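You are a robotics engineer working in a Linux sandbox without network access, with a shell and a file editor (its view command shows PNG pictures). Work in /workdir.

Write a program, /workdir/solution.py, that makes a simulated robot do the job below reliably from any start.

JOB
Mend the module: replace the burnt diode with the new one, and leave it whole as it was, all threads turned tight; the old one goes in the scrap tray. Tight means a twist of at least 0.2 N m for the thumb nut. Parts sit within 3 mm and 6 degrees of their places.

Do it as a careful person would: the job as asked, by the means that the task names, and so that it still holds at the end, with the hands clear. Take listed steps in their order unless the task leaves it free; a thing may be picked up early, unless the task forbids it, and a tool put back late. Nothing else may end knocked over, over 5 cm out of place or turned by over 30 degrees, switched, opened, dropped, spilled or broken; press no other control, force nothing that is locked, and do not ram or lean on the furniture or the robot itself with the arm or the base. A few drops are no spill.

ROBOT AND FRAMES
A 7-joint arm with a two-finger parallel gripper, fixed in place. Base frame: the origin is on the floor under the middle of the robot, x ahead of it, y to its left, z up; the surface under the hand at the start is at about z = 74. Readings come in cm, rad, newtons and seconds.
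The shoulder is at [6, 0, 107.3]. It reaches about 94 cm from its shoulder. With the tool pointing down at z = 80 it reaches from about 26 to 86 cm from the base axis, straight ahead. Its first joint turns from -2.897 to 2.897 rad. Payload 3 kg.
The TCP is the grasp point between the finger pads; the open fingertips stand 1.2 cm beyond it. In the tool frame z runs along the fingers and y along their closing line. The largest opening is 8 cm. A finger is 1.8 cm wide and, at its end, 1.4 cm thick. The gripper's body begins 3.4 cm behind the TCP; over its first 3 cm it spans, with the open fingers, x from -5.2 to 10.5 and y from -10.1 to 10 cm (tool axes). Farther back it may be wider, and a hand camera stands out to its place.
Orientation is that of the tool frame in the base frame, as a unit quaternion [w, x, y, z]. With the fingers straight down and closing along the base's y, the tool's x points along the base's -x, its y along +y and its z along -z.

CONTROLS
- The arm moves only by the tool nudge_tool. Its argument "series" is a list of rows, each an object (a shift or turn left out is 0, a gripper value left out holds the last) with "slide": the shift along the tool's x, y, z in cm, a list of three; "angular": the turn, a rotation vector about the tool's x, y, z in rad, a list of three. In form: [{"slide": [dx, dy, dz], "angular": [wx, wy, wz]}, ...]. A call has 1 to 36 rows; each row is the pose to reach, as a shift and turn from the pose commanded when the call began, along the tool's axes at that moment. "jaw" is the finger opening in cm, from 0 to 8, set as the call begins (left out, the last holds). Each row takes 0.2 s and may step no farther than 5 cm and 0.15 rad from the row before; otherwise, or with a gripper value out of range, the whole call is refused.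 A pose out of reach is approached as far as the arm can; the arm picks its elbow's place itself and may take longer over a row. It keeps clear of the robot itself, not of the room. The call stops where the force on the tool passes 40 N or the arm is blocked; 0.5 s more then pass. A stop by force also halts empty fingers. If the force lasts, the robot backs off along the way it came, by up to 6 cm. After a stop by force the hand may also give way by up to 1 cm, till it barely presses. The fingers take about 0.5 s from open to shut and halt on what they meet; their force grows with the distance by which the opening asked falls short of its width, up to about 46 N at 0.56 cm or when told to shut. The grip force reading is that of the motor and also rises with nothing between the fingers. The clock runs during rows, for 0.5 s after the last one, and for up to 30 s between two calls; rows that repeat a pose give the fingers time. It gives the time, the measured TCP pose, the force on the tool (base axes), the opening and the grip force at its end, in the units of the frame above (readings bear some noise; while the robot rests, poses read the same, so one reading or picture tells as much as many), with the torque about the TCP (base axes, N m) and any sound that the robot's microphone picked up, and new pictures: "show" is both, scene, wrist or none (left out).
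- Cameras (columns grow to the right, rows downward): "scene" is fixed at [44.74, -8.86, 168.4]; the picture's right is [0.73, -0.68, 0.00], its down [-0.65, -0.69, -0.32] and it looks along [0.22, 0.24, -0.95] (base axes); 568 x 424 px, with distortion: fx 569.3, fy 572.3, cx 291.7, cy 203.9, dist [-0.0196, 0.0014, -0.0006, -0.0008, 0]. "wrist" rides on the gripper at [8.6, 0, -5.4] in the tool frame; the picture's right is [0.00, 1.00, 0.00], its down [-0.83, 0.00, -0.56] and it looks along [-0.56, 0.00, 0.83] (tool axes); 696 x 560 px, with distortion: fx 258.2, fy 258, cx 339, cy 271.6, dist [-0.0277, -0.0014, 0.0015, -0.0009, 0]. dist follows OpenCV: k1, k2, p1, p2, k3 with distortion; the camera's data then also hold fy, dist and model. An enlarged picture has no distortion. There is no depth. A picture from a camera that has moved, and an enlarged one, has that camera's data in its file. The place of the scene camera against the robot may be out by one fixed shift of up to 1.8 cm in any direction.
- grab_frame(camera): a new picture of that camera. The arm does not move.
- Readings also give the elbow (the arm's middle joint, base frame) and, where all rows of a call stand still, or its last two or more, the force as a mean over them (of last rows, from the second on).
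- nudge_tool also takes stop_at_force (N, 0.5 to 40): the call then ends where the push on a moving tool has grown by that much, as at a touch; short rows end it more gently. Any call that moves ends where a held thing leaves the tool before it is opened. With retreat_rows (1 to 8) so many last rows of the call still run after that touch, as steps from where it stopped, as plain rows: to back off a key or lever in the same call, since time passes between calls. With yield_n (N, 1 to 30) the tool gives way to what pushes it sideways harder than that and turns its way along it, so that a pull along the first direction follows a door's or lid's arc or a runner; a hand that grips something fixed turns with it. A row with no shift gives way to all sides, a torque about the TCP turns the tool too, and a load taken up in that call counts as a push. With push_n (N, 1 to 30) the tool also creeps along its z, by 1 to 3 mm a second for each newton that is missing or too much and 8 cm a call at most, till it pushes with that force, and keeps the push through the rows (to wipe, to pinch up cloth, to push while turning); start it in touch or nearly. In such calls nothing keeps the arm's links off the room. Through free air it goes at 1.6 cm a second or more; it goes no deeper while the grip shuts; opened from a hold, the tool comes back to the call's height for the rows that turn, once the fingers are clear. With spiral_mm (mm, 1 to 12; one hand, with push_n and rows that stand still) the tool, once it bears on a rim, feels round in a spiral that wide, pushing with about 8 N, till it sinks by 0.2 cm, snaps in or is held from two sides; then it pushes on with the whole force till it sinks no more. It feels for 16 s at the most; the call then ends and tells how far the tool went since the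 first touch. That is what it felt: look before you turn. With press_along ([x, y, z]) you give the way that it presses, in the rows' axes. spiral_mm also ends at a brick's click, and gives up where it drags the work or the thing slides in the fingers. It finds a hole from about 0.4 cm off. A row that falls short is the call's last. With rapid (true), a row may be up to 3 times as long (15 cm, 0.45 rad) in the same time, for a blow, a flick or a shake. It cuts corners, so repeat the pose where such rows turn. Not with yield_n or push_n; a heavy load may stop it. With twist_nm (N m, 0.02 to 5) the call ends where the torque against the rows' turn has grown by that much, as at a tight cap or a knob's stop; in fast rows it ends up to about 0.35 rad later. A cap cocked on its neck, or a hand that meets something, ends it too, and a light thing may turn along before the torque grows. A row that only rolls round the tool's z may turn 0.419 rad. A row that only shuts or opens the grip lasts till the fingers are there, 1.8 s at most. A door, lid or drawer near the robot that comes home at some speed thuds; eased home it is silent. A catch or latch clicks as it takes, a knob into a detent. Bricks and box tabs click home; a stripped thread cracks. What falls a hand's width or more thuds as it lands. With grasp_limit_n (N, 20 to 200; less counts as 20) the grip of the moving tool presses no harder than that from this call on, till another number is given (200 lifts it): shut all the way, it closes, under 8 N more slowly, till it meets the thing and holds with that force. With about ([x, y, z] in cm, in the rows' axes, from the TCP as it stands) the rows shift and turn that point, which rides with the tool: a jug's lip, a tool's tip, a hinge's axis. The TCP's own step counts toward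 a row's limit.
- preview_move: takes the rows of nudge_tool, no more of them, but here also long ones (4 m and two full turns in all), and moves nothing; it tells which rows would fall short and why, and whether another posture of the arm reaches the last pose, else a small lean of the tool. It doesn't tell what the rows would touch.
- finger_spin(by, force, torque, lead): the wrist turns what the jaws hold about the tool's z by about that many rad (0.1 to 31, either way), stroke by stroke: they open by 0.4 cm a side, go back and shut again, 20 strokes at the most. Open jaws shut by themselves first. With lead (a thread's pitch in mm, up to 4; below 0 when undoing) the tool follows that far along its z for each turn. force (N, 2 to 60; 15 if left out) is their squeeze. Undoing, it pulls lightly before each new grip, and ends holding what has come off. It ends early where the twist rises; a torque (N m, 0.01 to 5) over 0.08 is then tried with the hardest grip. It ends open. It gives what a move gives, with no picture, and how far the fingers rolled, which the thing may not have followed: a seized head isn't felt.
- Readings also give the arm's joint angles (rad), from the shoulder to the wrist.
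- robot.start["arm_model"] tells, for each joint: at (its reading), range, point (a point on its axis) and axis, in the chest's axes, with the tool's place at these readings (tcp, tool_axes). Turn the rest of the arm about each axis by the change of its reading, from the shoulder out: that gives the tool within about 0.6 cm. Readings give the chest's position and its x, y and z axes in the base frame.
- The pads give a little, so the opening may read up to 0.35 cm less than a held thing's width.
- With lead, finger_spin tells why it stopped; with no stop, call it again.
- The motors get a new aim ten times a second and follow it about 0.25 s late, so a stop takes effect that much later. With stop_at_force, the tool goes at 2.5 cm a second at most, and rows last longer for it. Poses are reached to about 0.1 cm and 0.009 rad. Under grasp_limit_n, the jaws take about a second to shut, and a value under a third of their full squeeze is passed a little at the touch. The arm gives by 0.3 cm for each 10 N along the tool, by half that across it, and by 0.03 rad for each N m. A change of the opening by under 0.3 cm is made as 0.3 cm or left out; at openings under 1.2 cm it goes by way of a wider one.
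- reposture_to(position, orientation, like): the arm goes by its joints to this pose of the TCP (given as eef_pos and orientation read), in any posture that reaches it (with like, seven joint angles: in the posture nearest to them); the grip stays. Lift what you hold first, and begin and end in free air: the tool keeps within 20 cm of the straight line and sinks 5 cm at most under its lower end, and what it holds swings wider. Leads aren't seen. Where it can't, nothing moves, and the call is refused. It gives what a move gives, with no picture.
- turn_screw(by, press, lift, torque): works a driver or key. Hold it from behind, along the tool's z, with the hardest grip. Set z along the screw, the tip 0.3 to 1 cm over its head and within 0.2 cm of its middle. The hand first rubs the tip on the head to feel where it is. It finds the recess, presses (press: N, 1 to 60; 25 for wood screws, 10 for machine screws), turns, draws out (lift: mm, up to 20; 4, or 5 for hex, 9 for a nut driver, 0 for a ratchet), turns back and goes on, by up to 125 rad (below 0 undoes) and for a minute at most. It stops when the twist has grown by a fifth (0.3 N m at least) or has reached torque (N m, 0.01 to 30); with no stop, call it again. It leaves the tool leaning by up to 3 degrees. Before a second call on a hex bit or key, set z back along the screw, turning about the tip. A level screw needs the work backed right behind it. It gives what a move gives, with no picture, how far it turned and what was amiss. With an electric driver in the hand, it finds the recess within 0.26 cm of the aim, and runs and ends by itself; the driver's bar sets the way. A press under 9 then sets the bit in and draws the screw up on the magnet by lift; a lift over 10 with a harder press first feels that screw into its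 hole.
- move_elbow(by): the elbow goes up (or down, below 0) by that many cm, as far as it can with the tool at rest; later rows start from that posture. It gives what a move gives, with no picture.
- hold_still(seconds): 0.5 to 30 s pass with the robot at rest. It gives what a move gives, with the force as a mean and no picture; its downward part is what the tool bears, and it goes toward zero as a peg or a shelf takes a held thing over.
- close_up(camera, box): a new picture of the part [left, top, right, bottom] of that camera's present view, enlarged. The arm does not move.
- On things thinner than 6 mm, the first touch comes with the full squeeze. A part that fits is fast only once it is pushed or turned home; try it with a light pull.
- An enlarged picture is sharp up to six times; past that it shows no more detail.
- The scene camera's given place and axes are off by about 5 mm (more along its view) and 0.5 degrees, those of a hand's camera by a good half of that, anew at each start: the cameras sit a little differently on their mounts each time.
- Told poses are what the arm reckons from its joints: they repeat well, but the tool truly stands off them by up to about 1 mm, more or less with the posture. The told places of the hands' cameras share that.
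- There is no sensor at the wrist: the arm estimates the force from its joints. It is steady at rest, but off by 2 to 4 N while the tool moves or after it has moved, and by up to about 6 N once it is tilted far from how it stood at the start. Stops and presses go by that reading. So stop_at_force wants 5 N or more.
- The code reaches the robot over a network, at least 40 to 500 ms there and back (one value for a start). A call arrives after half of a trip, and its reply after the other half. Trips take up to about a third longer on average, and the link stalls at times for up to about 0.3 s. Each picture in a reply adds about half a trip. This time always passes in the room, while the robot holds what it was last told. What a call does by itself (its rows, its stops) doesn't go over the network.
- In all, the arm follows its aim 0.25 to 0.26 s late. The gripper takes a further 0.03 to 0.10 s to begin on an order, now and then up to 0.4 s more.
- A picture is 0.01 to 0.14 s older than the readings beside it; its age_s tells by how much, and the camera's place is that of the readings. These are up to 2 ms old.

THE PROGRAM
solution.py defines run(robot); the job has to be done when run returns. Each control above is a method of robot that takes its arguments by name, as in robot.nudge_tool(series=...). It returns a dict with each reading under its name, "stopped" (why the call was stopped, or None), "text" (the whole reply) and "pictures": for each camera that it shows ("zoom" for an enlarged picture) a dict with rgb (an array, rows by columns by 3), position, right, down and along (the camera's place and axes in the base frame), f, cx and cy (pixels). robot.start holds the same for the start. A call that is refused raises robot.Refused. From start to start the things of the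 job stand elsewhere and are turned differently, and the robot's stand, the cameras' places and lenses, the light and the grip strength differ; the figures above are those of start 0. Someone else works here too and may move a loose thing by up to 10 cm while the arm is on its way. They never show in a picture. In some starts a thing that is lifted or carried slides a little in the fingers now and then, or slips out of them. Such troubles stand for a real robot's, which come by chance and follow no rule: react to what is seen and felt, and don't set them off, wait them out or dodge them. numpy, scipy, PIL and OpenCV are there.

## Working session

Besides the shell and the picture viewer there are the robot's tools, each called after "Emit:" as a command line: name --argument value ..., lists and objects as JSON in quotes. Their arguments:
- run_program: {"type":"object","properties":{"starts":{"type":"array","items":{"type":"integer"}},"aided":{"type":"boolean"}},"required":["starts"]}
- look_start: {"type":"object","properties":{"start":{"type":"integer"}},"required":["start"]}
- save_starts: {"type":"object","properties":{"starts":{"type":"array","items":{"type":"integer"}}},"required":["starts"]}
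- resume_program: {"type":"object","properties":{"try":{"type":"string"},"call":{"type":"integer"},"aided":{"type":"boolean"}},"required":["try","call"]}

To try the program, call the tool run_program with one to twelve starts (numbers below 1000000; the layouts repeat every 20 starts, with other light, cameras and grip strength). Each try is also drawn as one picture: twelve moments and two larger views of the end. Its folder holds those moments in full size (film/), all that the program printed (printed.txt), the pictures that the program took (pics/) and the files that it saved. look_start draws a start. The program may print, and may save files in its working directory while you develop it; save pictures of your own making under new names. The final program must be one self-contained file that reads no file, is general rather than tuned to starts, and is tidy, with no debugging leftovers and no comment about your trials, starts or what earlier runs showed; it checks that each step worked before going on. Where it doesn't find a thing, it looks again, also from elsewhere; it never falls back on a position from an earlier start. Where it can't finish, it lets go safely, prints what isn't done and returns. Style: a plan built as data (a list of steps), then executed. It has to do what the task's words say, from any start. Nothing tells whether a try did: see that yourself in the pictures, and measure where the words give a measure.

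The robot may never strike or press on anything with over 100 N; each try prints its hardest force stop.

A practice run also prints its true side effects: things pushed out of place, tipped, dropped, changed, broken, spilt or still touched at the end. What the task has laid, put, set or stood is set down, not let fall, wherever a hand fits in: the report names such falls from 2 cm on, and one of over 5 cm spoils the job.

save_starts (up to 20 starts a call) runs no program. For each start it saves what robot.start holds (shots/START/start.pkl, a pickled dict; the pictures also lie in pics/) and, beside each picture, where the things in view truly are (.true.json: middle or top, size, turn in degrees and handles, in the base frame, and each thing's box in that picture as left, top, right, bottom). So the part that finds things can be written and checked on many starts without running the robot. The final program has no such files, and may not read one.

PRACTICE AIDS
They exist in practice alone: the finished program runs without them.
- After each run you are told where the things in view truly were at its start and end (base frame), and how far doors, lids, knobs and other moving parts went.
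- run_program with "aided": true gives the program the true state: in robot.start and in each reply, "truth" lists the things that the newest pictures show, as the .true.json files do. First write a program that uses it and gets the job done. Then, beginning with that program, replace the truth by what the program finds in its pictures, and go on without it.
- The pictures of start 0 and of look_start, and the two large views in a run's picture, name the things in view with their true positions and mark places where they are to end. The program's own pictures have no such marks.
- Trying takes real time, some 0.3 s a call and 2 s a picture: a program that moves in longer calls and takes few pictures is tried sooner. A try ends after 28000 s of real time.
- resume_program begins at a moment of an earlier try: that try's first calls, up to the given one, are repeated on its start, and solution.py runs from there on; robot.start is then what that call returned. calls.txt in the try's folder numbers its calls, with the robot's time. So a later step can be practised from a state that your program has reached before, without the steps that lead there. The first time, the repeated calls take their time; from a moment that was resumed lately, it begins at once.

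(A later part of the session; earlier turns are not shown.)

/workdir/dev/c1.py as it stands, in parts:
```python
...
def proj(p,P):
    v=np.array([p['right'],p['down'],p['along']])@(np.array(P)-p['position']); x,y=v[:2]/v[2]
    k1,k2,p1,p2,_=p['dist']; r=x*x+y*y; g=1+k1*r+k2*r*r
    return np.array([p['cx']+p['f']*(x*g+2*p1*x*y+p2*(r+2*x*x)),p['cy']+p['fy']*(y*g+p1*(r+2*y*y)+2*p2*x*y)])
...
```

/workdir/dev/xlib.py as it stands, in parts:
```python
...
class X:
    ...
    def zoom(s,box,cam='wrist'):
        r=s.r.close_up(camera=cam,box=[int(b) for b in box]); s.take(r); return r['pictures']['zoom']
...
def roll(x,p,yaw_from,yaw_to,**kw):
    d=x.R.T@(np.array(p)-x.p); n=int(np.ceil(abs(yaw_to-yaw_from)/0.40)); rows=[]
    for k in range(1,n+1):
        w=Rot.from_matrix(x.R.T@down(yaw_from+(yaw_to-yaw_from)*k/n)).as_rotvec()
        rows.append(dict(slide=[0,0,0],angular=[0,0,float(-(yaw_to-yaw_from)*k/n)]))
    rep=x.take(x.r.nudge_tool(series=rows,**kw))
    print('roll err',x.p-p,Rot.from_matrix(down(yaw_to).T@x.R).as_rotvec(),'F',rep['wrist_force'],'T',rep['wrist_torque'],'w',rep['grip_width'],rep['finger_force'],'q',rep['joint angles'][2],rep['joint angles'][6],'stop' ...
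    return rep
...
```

```bash
cd /workdir; mkdir -p src; cat > src/a_geometry.py <<'E'
"""Mend a solar module: swap the burnt diode in its box for a new one and close the box again.

Lengths are in cm, angles in rad. A pose is a 4 x 4 matrix. The module's frame has its origin on
the table under the middle of the box, x along the box and y towards the cable glands.
"""
import itertools
from dataclasses import dataclass, field

import cv2
import numpy as np
from scipy import ndimage
from scipy.spatial.transform import Rotation

# ---------------------------------------------------------------------------------------------
# Poses
# ---------------------------------------------------------------------------------------------

UP = np.array([0.0, 0.0, 1.0])
inverse = np.linalg.inv
length = np.linalg.norm


def pose(position=(0, 0, 0), turn=(0, 0, 0)):
    """The pose with this position and this rotation vector."""
    result = np.eye(4)
    result[:3, :3] = cv2.Rodrigues(np.array(turn, float))[0]
    result[:3, 3] = position
    return result


def shift(x=0.0, y=0.0, z=0.0):
    return pose((x, y, z))


def spin(angle):
    return pose(turn=(0, 0, angle))


def nudged(frame, change):
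    """The frame shifted and turned along its own axes by six numbers."""
    return frame @ pose(change[:3], change[3:6])


def placed(frame, points):
    return np.asarray(points) @ frame[:3, :3].T + frame[:3, 3]


def turn_of(frame):
    return Rotation.from_matrix(frame[:3, :3]).as_rotvec()


def yaw_of(frame):
    return np.arctan2(frame[1, 0], frame[0, 0])


def gap(first, second):
    """Distance and angle between two poses."""
    between = inverse(first) @ second
    return length(between[:3, 3]), length(turn_of(between))


def wrapped(angle):
    return (angle + np.pi) % (2 * np.pi) - np.pi


def spaced(low, high, step):
    """Middles of the equal cells, each about one step long, that fill a stretch."""
    count = max(1, round((high - low) / step))
    return low + (np.arange(count) + 0.5) * (high - low) / count


def lattice(*axes):
    return np.stack(np.meshgrid(*axes, indexing="ij"), -1).reshape(-1, len(axes))


def block(size_x, size_y, bottom, top, x=0.0, y=0.0):
    """A box as its low and high corner."""
    return np.array([[x - size_x / 2, y - size_y / 2, bottom], [x + size_x / 2, y + size_y / 2, top]])


def corners(box):
    return lattice(*box.T)


E
cat > src/b_shapes.py <<'E'
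# ---------------------------------------------------------------------------------------------
# Shapes: edges to fit, coloured patches to search for, boxes that hide and obstruct
# ---------------------------------------------------------------------------------------------


def line(start, end, step, normal=UP, other_normal=None):
    """Edge samples: point, direction, and the normals of the two faces that meet there."""
    start, end = np.array(start, float), np.array(end, float)
    span = length(end - start)
    along = (end - start) / span
    other_normal = normal if other_normal is None else other_normal
    return [(start + along * s, along, normal, other_normal) for s in spaced(0, span, step)]


def outline(points, z, step, normal=UP):
    following = [*points[1:], points[0]]
    return [edge for a, b in zip(points, following) for edge in line((*a, z), (*b, z), step, normal)]


def rim(box, step):
    """The outline of a box's top face."""
    (x0, y0, _), (x1, y1, top) = box
    return outline([(x0, y0), (x1, y0), (x1, y1), (x0, y1)], top, step)


def ring(radius, z, count, x=0.0, y=0.0, facing=1.0, walled=False):
    """A level circle on a face that looks up or down, or at the end of a round wall."""
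    edges = []
    for angle in spaced(0, 2 * np.pi, 2 * np.pi / count):
        out = np.array([np.cos(angle), np.sin(angle), 0.0])
        edges.append(((x, y, z) + radius * out, np.cross(UP, out), facing * UP, out if walled else facing * UP))
    return edges


def box_edges(box, step):
    edges, axes = [], np.eye(3)
    for run in range(3):
        a, b = (run + 1) % 3, (run + 2) % 3
        for side_a, side_b in itertools.product((0, 1), repeat=2):
            ends = box.copy()
            ends[:, a], ends[:, b] = box[side_a, a], box[side_b, b]
            edges += line(*ends, step, axes[a] * (2 * side_a - 1), axes[b] * (2 * side_b - 1))
    return edges


def face(box, axis, side, step):
    """Points that cover one face of a box."""
    return lattice(*[[box[side, k]] if k == axis else spaced(*box[:, k], step) for k in range(3)])


def skin(box, step, colour, without=()):
    """Patches on a box's faces: colour, points, normal and the area of each point."""
    patches = []
    for axis, side in itertools.product(range(3), (0, 1)):
        if (axis, side) not in without:
            points = face(box, axis, side, step)
            area = np.prod(np.delete(box[1] - box[0], axis))
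            patches.append((colour, points, np.eye(3)[axis] * (2 * side - 1), area / len(points)))
    return patches


def sheet(box, step, colour, hole=None, weight=1.0):
    """A patch on a box's top face, less the part within a hole."""
    points = face(box, 2, 1, step)
    if hole is not None:
        points = points[((points < hole[0]) | (points > hole[1]))[:, :2].any(1)]
    return [(colour, points, UP, weight * step * step)]


class Shape:
    def __init__(self, edges=(), patches=(), boxes=()):
        table = np.array(edges, float).reshape(-1, 4, 3)
        self.points, self.directions, self.normals = table[:, 0], table[:, 1], table[:, 2:]
        self.patches = list(patches)
        self.boxes = list(boxes)


E
cat > src/c_vision.py <<'E'
# ---------------------------------------------------------------------------------------------
# Pictures
# ---------------------------------------------------------------------------------------------


def soft_step(values, middle, width):
    return np.tanh((values - middle) / width)


def light_cast(rgb):
    """The tint of the bright, nearly grey parts of a picture."""
    pixels = cv2.blur(rgb.astype(np.float32), (5, 5))[::4, ::4].reshape(-1, 3) + 1
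    tint = pixels / pixels[:, 1:2]
    grey = (np.abs(np.log(tint[:, 0] / tint[:, 2]) - 0.05) < 0.25) & (pixels.max(1) < 250)
    if grey.sum() < 50:
        return np.ones(3, np.float32)
    return np.median(tint[grey & (pixels[:, 1] >= np.median(pixels[grey, 1]))], axis=0)


class View:
    """A picture with its camera. Hiders are (pose, box) pairs that stand before the lens."""

    def __init__(self, picture, mounting=np.eye(4), cast=np.ones(3), hiders=()):
        self.rgb = (picture["rgb"] / cast).astype(np.float32)
        self.size = np.array(self.rgb.shape[1::-1])
        self.told = np.eye(4)
        axes = np.column_stack([picture[name] for name in ("right", "down", "along")])
        self.told[:3, :3] = Rotation.from_matrix(axes).as_matrix()
        self.told[:3, 3] = picture["position"]
        self.camera = self.told @ mounting
        self.focal = np.array([picture["f"], picture.get("fy", picture["f"])])
        self.centre = np.array([picture["cx"], picture["cy"]])
        self.distortion = picture.get("dist", np.zeros(5))
        self.hiders = list(hiders)
        self._colours = None

    @property
    def eye(self):
        return self.camera[:3, 3]

    def pixels(self, local):
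        """Pixels of points given in the camera's frame."""
        flat = np.clip(local[..., :2] / np.maximum(local[..., 2:], 1e-3), -2.0, 2.0)
        x, y = flat[..., 0], flat[..., 1]
        k1, k2, p1, p2 = self.distortion[:4]
        r2 = x * x + y * y
        radial = 1 + k1 * r2 + k2 * r2 * r2
        bent = np.stack([x * radial + 2 * p1 * x * y + p2 * (r2 + 2 * x * x),
                         y * radial + p1 * (r2 + 2 * y * y) + 2 * p2 * x * y], -1)
        return bent * self.focal + self.centre

    def project(self, points):
        return self.pixels(placed(inverse(self.camera), points))

    def holds(self, pixels, border=0):
        return ((pixels >= border) & (pixels <= self.size - 1 - border)).all(-1)

    def on_level(self, pixel, z):
        """Where the ray through a pixel meets a level plane, or None."""
        matrix = np.array([[self.focal[0], 0, self.centre[0]], [0, self.focal[1], self.centre[1]], [0, 0, 1]])
        flat = cv2.undistortPoints(np.array([[pixel]], float), matrix, np.array(self.distortion, float))
        ray = self.camera[:3, :3] @ (*flat[0, 0], 1.0)
        return self.eye + ray * (z - self.eye[2]) / ray[2] if ray[2] < -0.2 else None

    def scale_at(self, point):
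        """Pixels for each cm at a point."""
        return self.focal[0] / max(placed(inverse(self.camera), point)[2], 1.0)

    def hidden(self, points, hiders=()):
        """Which points lie behind a box."""
        result = np.zeros(len(points), bool)
        for frame, box in [*self.hiders, *hiders]:
            back = inverse(frame)
            start = placed(back, points)
            ray = placed(back, self.eye) - start
            ray = ray / length(ray, axis=1, keepdims=True) + 1e-9
            crossings = (box[:, None] + np.array([0.03, -0.03])[:, None, None] - start) / ray
            result |= crossings.max(0).min(1) > np.maximum(crossings.min(0).max(1), 0.05)
        return result

    def colour(self, name):
        """How well each pixel suits a colour, from -1 to 1."""
        if self._colours is None:
            smooth = cv2.GaussianBlur(self.rgb, (0, 0), 0.9)
            red, green, blue = np.moveaxis(np.log(smooth + 6), -1, 0)
            level = smooth.max(-1)
            warmth, yellowness = red - blue, 2 * green - red - blue
            neutral = soft_step(0.2, np.abs(warmth), 0.06)
            gold = np.minimum(soft_step(warmth, 0.85, 0.12), soft_step(yellowness, 0.3, 0.1))
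            dark = soft_step(62, level, 12)
            self._colours = {
                "gold": np.minimum(gold, soft_step(level, 35, 8)),
                "table": np.min([soft_step(warmth, 0.25, 0.06), -gold, soft_step(level, 52, 8)], 0),
                "pale": np.minimum(neutral, soft_step(level, 85, 15)),
                "grey": np.minimum(neutral, soft_step(level, 55, 10)),
                "dark": np.minimum(dark, -gold),
                "blue": np.minimum(soft_step(-warmth, 0.55, 0.12), soft_step(level, 60, 12)),
                "burnt": np.minimum(soft_step(red - green, 0.25, 0.08), soft_step(0.15, yellowness, 0.1)),
            }
        return self._colours[name]

    def colour_at(self, name, pixels):
        """The same at given pixels; 0 outside the picture."""
        column, row = np.moveaxis(np.clip(np.rint(pixels).astype(int), 0, self.size - 1), -1, 0)
        return self.colour(name)[row, column] * self.holds(pixels)


# ---------------------------------------------------------------------------------------------
# Fitting a shape's edges to pictures
# ---------------------------------------------------------------------------------------------


class EdgeScan:
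    """The edges that a picture shows on short lines across a shape's visible edges."""

    def __init__(self, view, shape, local, reach, hiders):
        frame = view.camera @ local
        world = placed(frame, shape.points)
        sight = view.eye - world
        sight /= length(sight, axis=1, keepdims=True)
        facing = np.einsum("nkj,nj->nk", shape.normals @ frame[:3, :3].T, sight).max(1)
        pixels = view.pixels(placed(local, shape.points))
        along = view.pixels(placed(local, shape.points + 0.02 * shape.directions)) - pixels
        self.scale = view.focal[0] / np.maximum(placed(local, shape.points)[:, 2], 1.0)
        keep = (facing > 0.08) & view.holds(pixels, 5) & (length(along, axis=1) > 0.004 * self.scale)
        keep[keep] = ~view.hidden(world[keep], [*hiders, *((frame, box) for box in shape.boxes)])
        self.view, self.points, self.start = view, shape.points[keep], pixels[keep]
        self.scale = float(np.median(self.scale[keep])) if keep.any() else 1.0
        along = along[keep] / length(along[keep], axis=1, keepdims=True)
        self.across = along[:, ::-1] * (1, -1)
        self.half = int(np.clip(reach * self.scale, 6, 160)) + 4
        self.strength = self.position = np.zeros((0, 2 * self.half + 1))
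        if keep.any():
            self._read(along)

    def _read(self, along):
        steps = np.arange(-self.half, self.half + 1)
        lines = self.start[:, None] + steps[None, :, None] * self.across[:, None]
        profile = np.mean([cv2.remap(self.view.rgb, (lines + side * along[:, None]).astype(np.float32), None,
                                     cv2.INTER_LINEAR, borderMode=cv2.BORDER_REPLICATE)
                           for side in np.linspace(-3, 3, 5)], 0)
        slope = length(ndimage.gaussian_filter1d(profile, 1.1, axis=1, order=1), axis=2)
        contrast = slope / (ndimage.uniform_filter1d(profile.mean(2), 9, axis=1) + 25)
        before, after = np.roll(slope, 1, 1), np.roll(slope, -1, 1)
        peak = (slope >= before) & (slope > after) & (contrast > 0.022)
        self.strength = np.where(peak, contrast ** 2 / (contrast ** 2 + 0.05 ** 2), 0.0)
        self.position = steps + 0.5 * (before - after) / np.minimum(before - 2 * slope + after, -1e-6)

    def offsets(self, local):
        """How far across its line each sample falls with the shape at this pose, in pixels."""
        return ((self.view.pixels(placed(local, self.points)) - self.start) * self.across).sum(1)

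    def blurred(self, width):
        """Edge strength along each line, each edge spread over a width given in cm."""
        spread = max(width * self.scale, 1.2)
        steps = np.arange(-int(2 * spread), int(2 * spread) + 1)
        fall = -(steps / spread)[None] ** 2 / 2
        return np.exp(ndimage.grey_dilation(np.log(self.strength + 1e-3), structure=fall))

    def nearest(self, offsets, width):
        """For each sample, the miss to the edge that suits it best, and the weight of that match."""
        misses = np.where(self.strength > 0, self.position - offsets[:, None], 1e3)
        weights = self.strength / (1 + (misses / max(width * self.scale, 1.0)) ** 2) ** 2
        best = (np.arange(len(offsets)), weights.argmax(1))
        return misses[best], weights[best]


def fit_edges(sightings, spread, hiders=(), search=True):
    """Find the numbers that lay the shapes' edges on the pictures' edges.

    A sighting is (view, shape, placing); placing(numbers) is the shape's pose in the camera's frame.
    Each number starts at 0 and may be out by about its spread. Gives the numbers and the share of
    the visible edges that were found.
    """
    spread = np.array(spread, float)
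    free = np.flatnonzero(spread)
    numbers = np.zeros(len(spread))

    def scanned(reach):
        scans = [(EdgeScan(view, shape, placing(numbers), reach, hiders), placing)
                 for view, shape, placing in sightings]
        return [(scan, placing) for scan, placing in scans if len(scan.points)]

    def slopes(scan, placing):
        here = scan.offsets(placing(numbers))
        steps = np.diag(spread)[free] * 1e-3
        return here, np.column_stack([(scan.offsets(placing(numbers + step)) - here) * 1e3 for step in steps])

    def doubt(scans):
        return max(np.percentile(length(slopes(*pair)[1], axis=1), 80) / pair[0].scale for pair in scans)

    scans = scanned(0.1)
    if sum(len(scan.points) for scan, _ in scans) < 12:
        return numbers, 0.0
    if search:
        reach = doubt(scans)
        scans = scanned(2.2 * reach)
        numbers[free] = spread[free] * best_match([(scan, slopes(scan, placing)[1]) for scan, placing in scans], reach)
    share = 0.0
    for width in (0.08, 0.04, 0.025):
        scans = scanned(4 * width)
        for _ in range(4 if scans else 0):
            stiffness, pull, found = np.eye(len(free)), -numbers[free] / spread[free], []
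            for scan, placing in scans:
                here, slope = slopes(scan, placing)
                misses, weights = scan.nearest(here, width)
                found.append(weights > 0.12)
                weighted = slope.T * weights / max(width * scan.scale, 1.0) ** 2
                stiffness += weighted @ slope
                pull += weighted @ misses
            numbers[free] += spread[free] * np.linalg.solve(stiffness, pull)
            share = np.concatenate(found).mean()
    return numbers, share


def best_match(scans, reach):
    """Search, from coarse to fine, for the change (in spreads) that puts the most samples on edges."""
    random = np.random.default_rng(0)
    count = scans[0][1].shape[1]
    trials = random.uniform(-1.3, 1.3, (4000, count))
    for step in 0.25 * 0.55 ** np.arange(6):
        score = -(trials ** 2).sum(1) * 0.01 * sum(len(slope) for _, slope in scans) / count
        for scan, slope in scans:
            every = max(1, len(slope) // 250)
            strength = scan.blurred(max(step * reach * 0.6, 0.02))[::every]
            columns = np.clip(np.rint(trials @ slope[::every].T).astype(int) + scan.half, 0, 2 * scan.half)
            score += every * strength[np.arange(len(strength)), columns].sum(1)
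        best = trials[np.argsort(-score)[:40]]
        trials = np.vstack([best, np.repeat(best, 40, 0) + random.normal(0, step * 0.6, (1600, count))])
    return best[0]


def fit_pose(views, shape, guess, spread, hiders=(), search=True):
    """The pose near a guess at which a shape suits the pictures, and the share of edges found."""
    sightings = [(view, shape, lambda numbers, base=inverse(view.camera) @ guess: nudged(base, numbers))
                 for view in views]
    numbers, share = fit_edges(sightings, spread, hiders, search)
    return nudged(guess, numbers), share


E
cat > dev/dl.py <<'E'
import sys, glob, json, pickle, os, time
import numpy as np, cv2
np.set_printoptions(precision=3, suppress=True, linewidth=200)
def source(upto='z'):
    return ''.join(open(f).read() for f in sorted(glob.glob('/workdir/src/*.py')) if os.path.basename(f)[0]<=upto)
exec(compile(source(),'src','exec'),globals())
def pic(path):
    path=path[:-4] if path.endswith('.png') else path
    d=json.load(open(path+'.json')); d['rgb']=cv2.imread(path+'.png')[...,::-1].copy(); return d
def overlay(view,items,hiders=(),k=1):
    im=np.clip(255*(view.rgb/255)**0.7,0,255).astype(np.uint8)[...,::-1].copy()
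    if k!=1: im=cv2.resize(im,None,fx=k,fy=k,interpolation=cv2.INTER_CUBIC)
    for shape,T in items:
        s=EdgeScan(view,shape,inverse(view.camera)@T,0.1,hiders)
        if not len(s.points): continue
        m,w=s.nearest(np.zeros(len(s.points)),0.025)
        for p,ww in zip(s.start,w):
            cv2.circle(im,tuple(np.rint(((p+.5)*k-.5)*8).astype(int).tolist()),9,(0,255,0) if ww>0.12 else (0,0,255),-1,cv2.LINE_AA,3)
    return im
def tile(ims,cols,sc=1,out='/workdir/dev/t.png'):
    H=max(i.shape[0] for i in ims); W=max(i.shape[1] for i in ims); rows=(len(ims)+cols-1)//cols
    M=np.zeros((rows*H,cols*W,3),np.uint8)
    for k,i in enumerate(ims): M[k//cols*H:k//cols*H+i.shape[0],k%cols*W:k%cols*W+i.shape[1]]=i
    cv2.imwrite(out,cv2.resize(M,None,fx=sc,fy=sc,interpolation=cv2.INTER_AREA))
def tp(x,y,yaw,z=74): return shift(x,y,z)@spin(np.radians(yaw))
E
cat > dev/v1.py <<'E'
from dl import *
closed=Shape(rim(block(13.6,5.6,0.6,5.4),0.25)+sum([ring(1.31,6.9,48,x)+ring(0.31,6.9,16,x) for x in(-5,5)],[]),boxes=[block(2.2,2.2,5.4,6.9,x) for x in(-5,5)])
for run,M in (('005_start0',tp(63.1,10,-84)),('005_start3',tp(38.8,43.2,-45))):
    fs=sorted(glob.glob(f'../runs/{run}/pics/*zoom.png'))[6:11]
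    vs=[View(pic(f)) for f in fs]
    t=time.time()
    sight=[(v,closed,lambda n,v=v: inverse(nudged(v.told,n[:6]))@nudged(M,n[6:])) for v in vs]
    n,share=fit_edges(sight,[.4,.4,.4,.008,.008,.008,.15,.15,0,0,0,.02])
    print(n,share,time.time()-t)
    mount=pose(n[:3],n[3:6]); M2=nudged(M,n[6:])
    vs=[View(pic(f),mount) for f in fs]
    for v in vs:
        T,s=fit_pose([v],closed,M2,[.3,.3,.3,0,0,.03]); print('  ',(inverse(M2)@T)[:3,3],turn_of(inverse(M2)@T),s)
    pickle.dump((mount,M2),open(f'cal_{run}.pkl','wb'))
tile([overlay(v,[(closed,M2)]) for v in vs],3,0.8)
E
cd dev; python3 v1.py
```

```text
[-0.041  0.265  0.272 -0.    -0.003 -0.001 -0.024 -0.028  0.     0.     0.     0.008] 0.9236453201970444 0.23237085342407227
   [-0.001  0.002 -0.037] [ 0.  0. -0.] 0.9220183486238532
   [-0.004  0.014 -0.014] [ 0.     0.    -0.001] 0.9035714285714286
   [0.002 0.    0.015] [0. 0. 0.] 0.944954128440367
   [-0.    -0.005 -0.001] [ 0.     0.    -0.001] 0.95
   [-0.059 -0.002 -0.018] [ 0.  0. -0.] 0.859504132231405
[ 0.091 -0.266 -0.09   0.002 -0.005  0.    -0.13  -0.024  0.     0.     0.     0.005] 0.9071428571428571 0.20509028434753418
   [0.001 0.001 0.005] [0. 0. 0.] 0.9369747899159664
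   [ 0.004 -0.015 -0.01 ] [0.    0.    0.001] 0.9535714285714286
   [ 0.019  0.003 -0.02 ] [ 0.  0. -0.] 0.9279661016949152
   [ 0.009  0.014 -0.016] [ 0.  0. -0.] 0.8875968992248062
   [-0.035 -0.     0.005] [0. 0. 0.] 0.8674698795180723
```

View /workdir/dev/t.png

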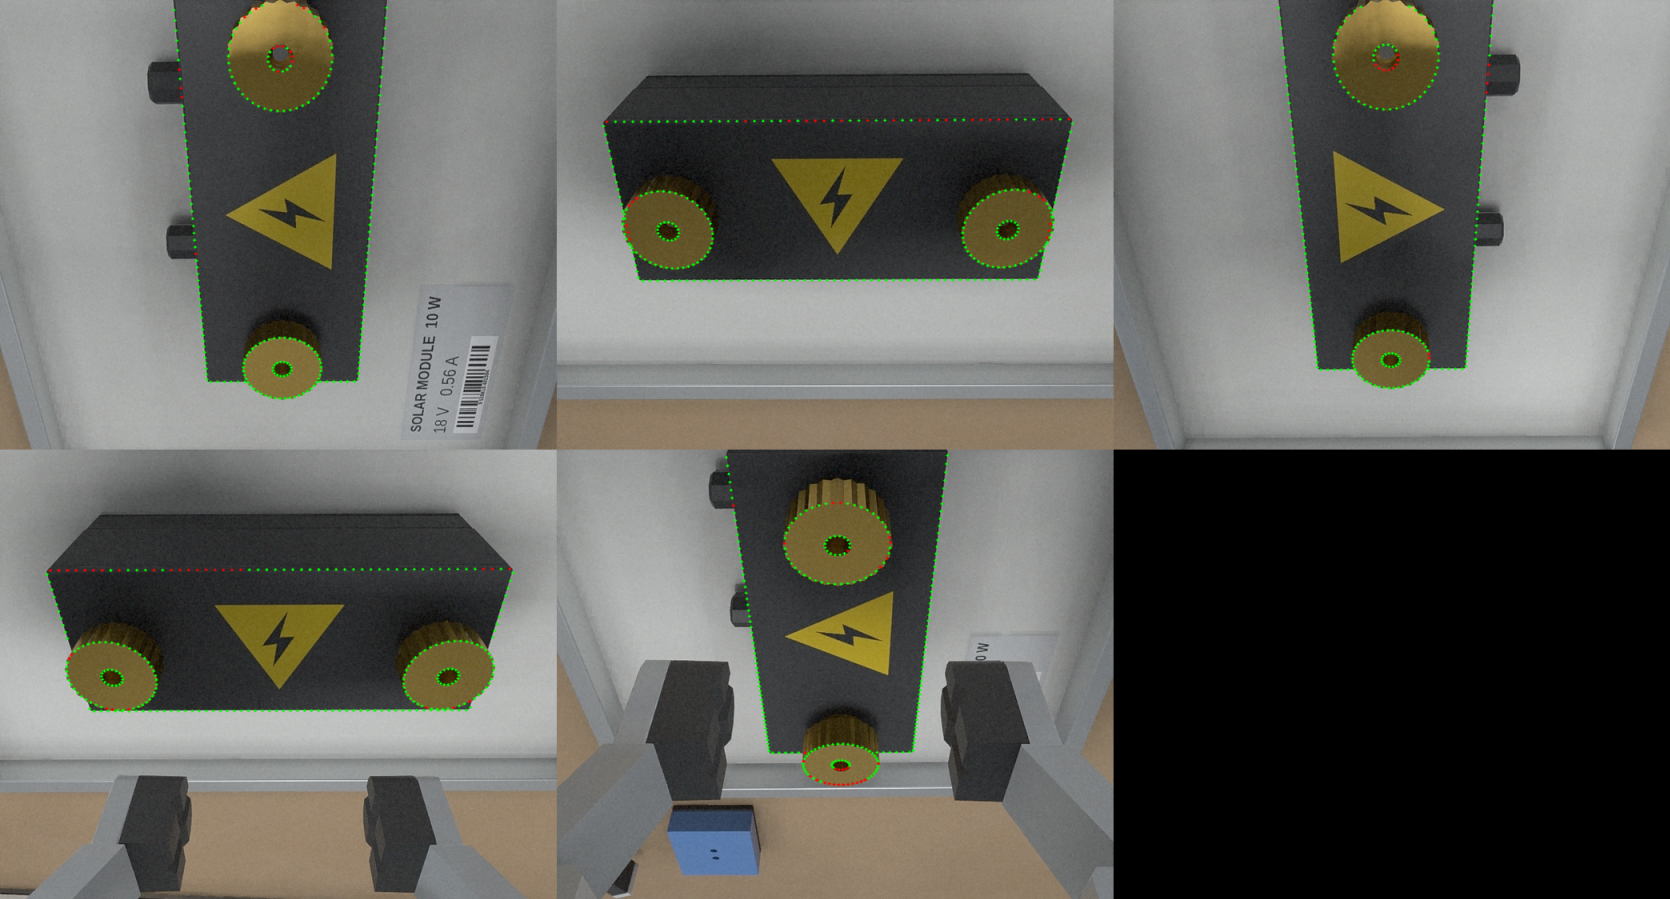

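```bash
cd /workdir/dev; cat >> dl.py <<'E'
def fit_dims(make,p0,obs,rounds=(0.15,0.08,0.04,0.025,0.025),hiders=()):
    """obs: list of (view, pose); make(**p)->Shape"""
    keys=list(p0); p=np.array([p0[k] for k in keys],float)
    mk=lambda p: make(**dict(zip(keys,p)))
    for w in rounds:
      for it in range(2):
        sh=mk(p); A=np.eye(len(p))*1.0; b=np.zeros(len(p)); fs=[]
        ds=[]
        for k in range(len(p)):
            e=np.eye(len(p))[k]*1e-5; ds.append((mk(p+e).points-sh.points)/1e-5)
        for v,T in obs:
            L=inverse(v.camera)@T; s=EdgeScan(v,sh,L,4*w,hiders)
            if not len(s.points): continue
            idx=[np.flatnonzero((sh.points==q).all(1))[0] for q in s.points]
            m,wt=s.nearest(np.zeros(len(idx)),w); fs.append((wt>.12).mean())
            J=np.column_stack([((v.pixels(placed(L,s.points+1e-3*d[idx]))-s.start)*s.across).sum(1)*1e3 for d in ds])
            W=J.T*wt/max(w*s.scale,1)**2; A+=W@J; b+=W@m
        p+=np.linalg.solve(A,b)
    print({k:round(float(x),3) for k,x in zip(keys,p)},np.array(fs))
    return mk(p)
E
cat > v2.py <<'E'
from dl import *
def views(run,ids,cal=None):
    mount,M=pickle.load(open(f'cal_{cal or run}.pkl','rb'))
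    fs=sorted(glob.glob(f'../runs/{run}/pics/*zoom.png'))
    out=[]
    for i in ids: out.append(View(pic(fs[i] if isinstance(i,int) else f'../runs/{run}/pics/{i}'),mount))
    return out,M
ims=[]
v0,M0=views('005_start0',range(6,11)); v3,M3=views('005_start3',range(6,11))
for px in ((215/.8,140/.8),(350/.8,140/.8),(283/.8,240/.8)): print(placed(inverse(M0),v0[1].on_level(px,79.4)))
obs=[(v,M0) for v in v0]+[(v,M3) for v in v3]
def closed(a,b,h,r,rh,hn,sx,tx,ty,ta):
    return Shape(rim(block(a,b,0.6,h),0.27)+sum([ring(r,hn,48,x)+ring(rh,hn,16,x) for x in(-sx,sx)],[])+outline([(-tx,ty),(tx,ty),(0,ta)],h,.3),boxes=[block(2.2,2.2,5.4,6.9,x) for x in(-5,5)])
s=fit_dims(closed,dict(a=13.6,b=5.6,h=5.4,r=1.31,rh=.31,hn=6.9,sx=5,tx=2.0,ty=-1.6,ta=1.8),obs)
ims.append(overlay(v0[1],[(s,M0)]))
w0,_=views('005_start0',['017_wrist','020_wrist','022_wrist','025_wrist','027_wrist'])
def frame(a,b,h,ai,bi):
    return Shape(rim(block(a,b,0,h),1.1)+rim(block(ai,bi,0,h),1.1))
s=fit_dims(frame,dict(a=34,b=24,h=2.2,ai=32,bi=22),[(v,M0) for v in w0+v0],rounds=(.3,.15,.08,.05))
ims.append(overlay(w0[1],[(s,M0)]))
M0=tp(63.1,10.0,-83.7)
o0,_=views('005_start0',['248_zoom','251_zoom'])
base=Shape(box_edges(block(13.6,5.6,.6,2.2),.3)+sum([ring(.2,6.3,12,x) for x in(-5,5)],[])+sum([rim(block(1.8,1.2,2,3.8,x),.2) for x in(-2.7,0,2.7)],[]),boxes=[block(1.8,1.2,2,3.8,x) for x in(-2.7,0,2.7)])
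Ms=[fit_pose([v],base,M0,[.3,.3,0,0,0,.03]) for v in o0]; print([(m[:3,3],s) for m,s in Ms])
def opened(a,b,h,rs,hs,sl,sw,sh,dl,dw,dh,pitch,st):
    return Shape(box_edges(block(a,b,.6,h),.31)+sum([ring(rs,hs,12,x) for x in(-5,5)],[])+rim(block(sl,sw,.6,sh),.31)+sum([rim(block(dl,dw,2,dh,x),.21)+line((x+st,-.6,dh),(x+st,.6,dh),.2) for x in(-pitch,0,pitch)],[]),boxes=[block(1.8,1.2,2,3.8,x) for x in(-2.7,0,2.7)])
s=fit_dims(opened,dict(a=13.6,b=5.6,h=2.2,rs=.2,hs=6.3,sl=8.2,sw=2,sh=2,dl=1.8,dw=1.2,dh=3.8,pitch=2.7,st=.5),[(v,m) for v,(m,_) in zip(o0,Ms)])
ims+=[overlay(v,[(s,m)]) for v,(m,_) in zip(o0,Ms)]
o0,_=views('005_start0',['229_zoom','232_zoom'])
def sink(a,b,t,fl,ft,fh,fp,rh):
    fins=[block(fl,ft,t,fh,0,y*fp) for y in np.arange(6)-2.5]
    return Shape(rim(block(a,b,0,t),.31)+sum([rim(f,.41) for f in fins],[])+sum([ring(rh,t,12,x) for x in(-5,5)],[]),boxes=fins)
p=dict(a=12,b=3,t=.25,fl=8,ft=.2,fh=1.15,fp=.56,rh=.38)
s=fit_dims(sink,p,[(v,m@shift(0,0,3.8)) for v,(m,_) in zip(o0,Ms)],rounds=(.08,.05,.03,.025))
ims+=[overlay(v,[(s,m@shift(0,0,3.8))]) for v,(m,_) in zip(o0,Ms)]
tile(ims,3,.9)
E
python3 v2.py
```

```text
[ 1.988 -1.645  5.4  ]
[-1.981 -1.613  5.4  ]
[0.012 1.782 5.4  ]
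{'a': 13.577, 'b': 5.578, 'h': 5.407, 'r': 1.321, 'rh': 0.325, 'hn': 6.918, 'sx': 5.005, 'tx': 1.998, 'ty': -1.641, 'ta': 1.781} [0.936 0.958 0.964 0.983 0.934 0.981 0.883 0.97  0.934 0.896]
{'a': 33.997, 'b': 23.969, 'h': 1.978, 'ai': 32.437, 'bi': 22.116} [0.849 0.784 0.785 0.688 0.67  1.    1.    0.75  0.788 0.646]
[(array([63.098, 10.014, 74.   ]), np.float64(0.9346733668341709)), (array([63.074, 10.029, 74.   ]), np.float64(0.7634408602150538))]
{'a': 13.588, 'b': 5.566, 'h': 2.142, 'rs': 0.196, 'hs': 6.311, 'sl': 8.261, 'sw': 2.027, 'sh': 1.972, 'dl': 1.805, 'dw': 1.193, 'dh': 3.78, 'pitch': 2.71, 'st': 0.502} [0.927 0.93 ]
{'a': 12.049, 'b': 3.023, 't': 0.328, 'fl': 8.002, 'ft': 0.204, 'fh': 1.211, 'fp': 0.563, 'rh': 0.386} [0.862 0.945]
```

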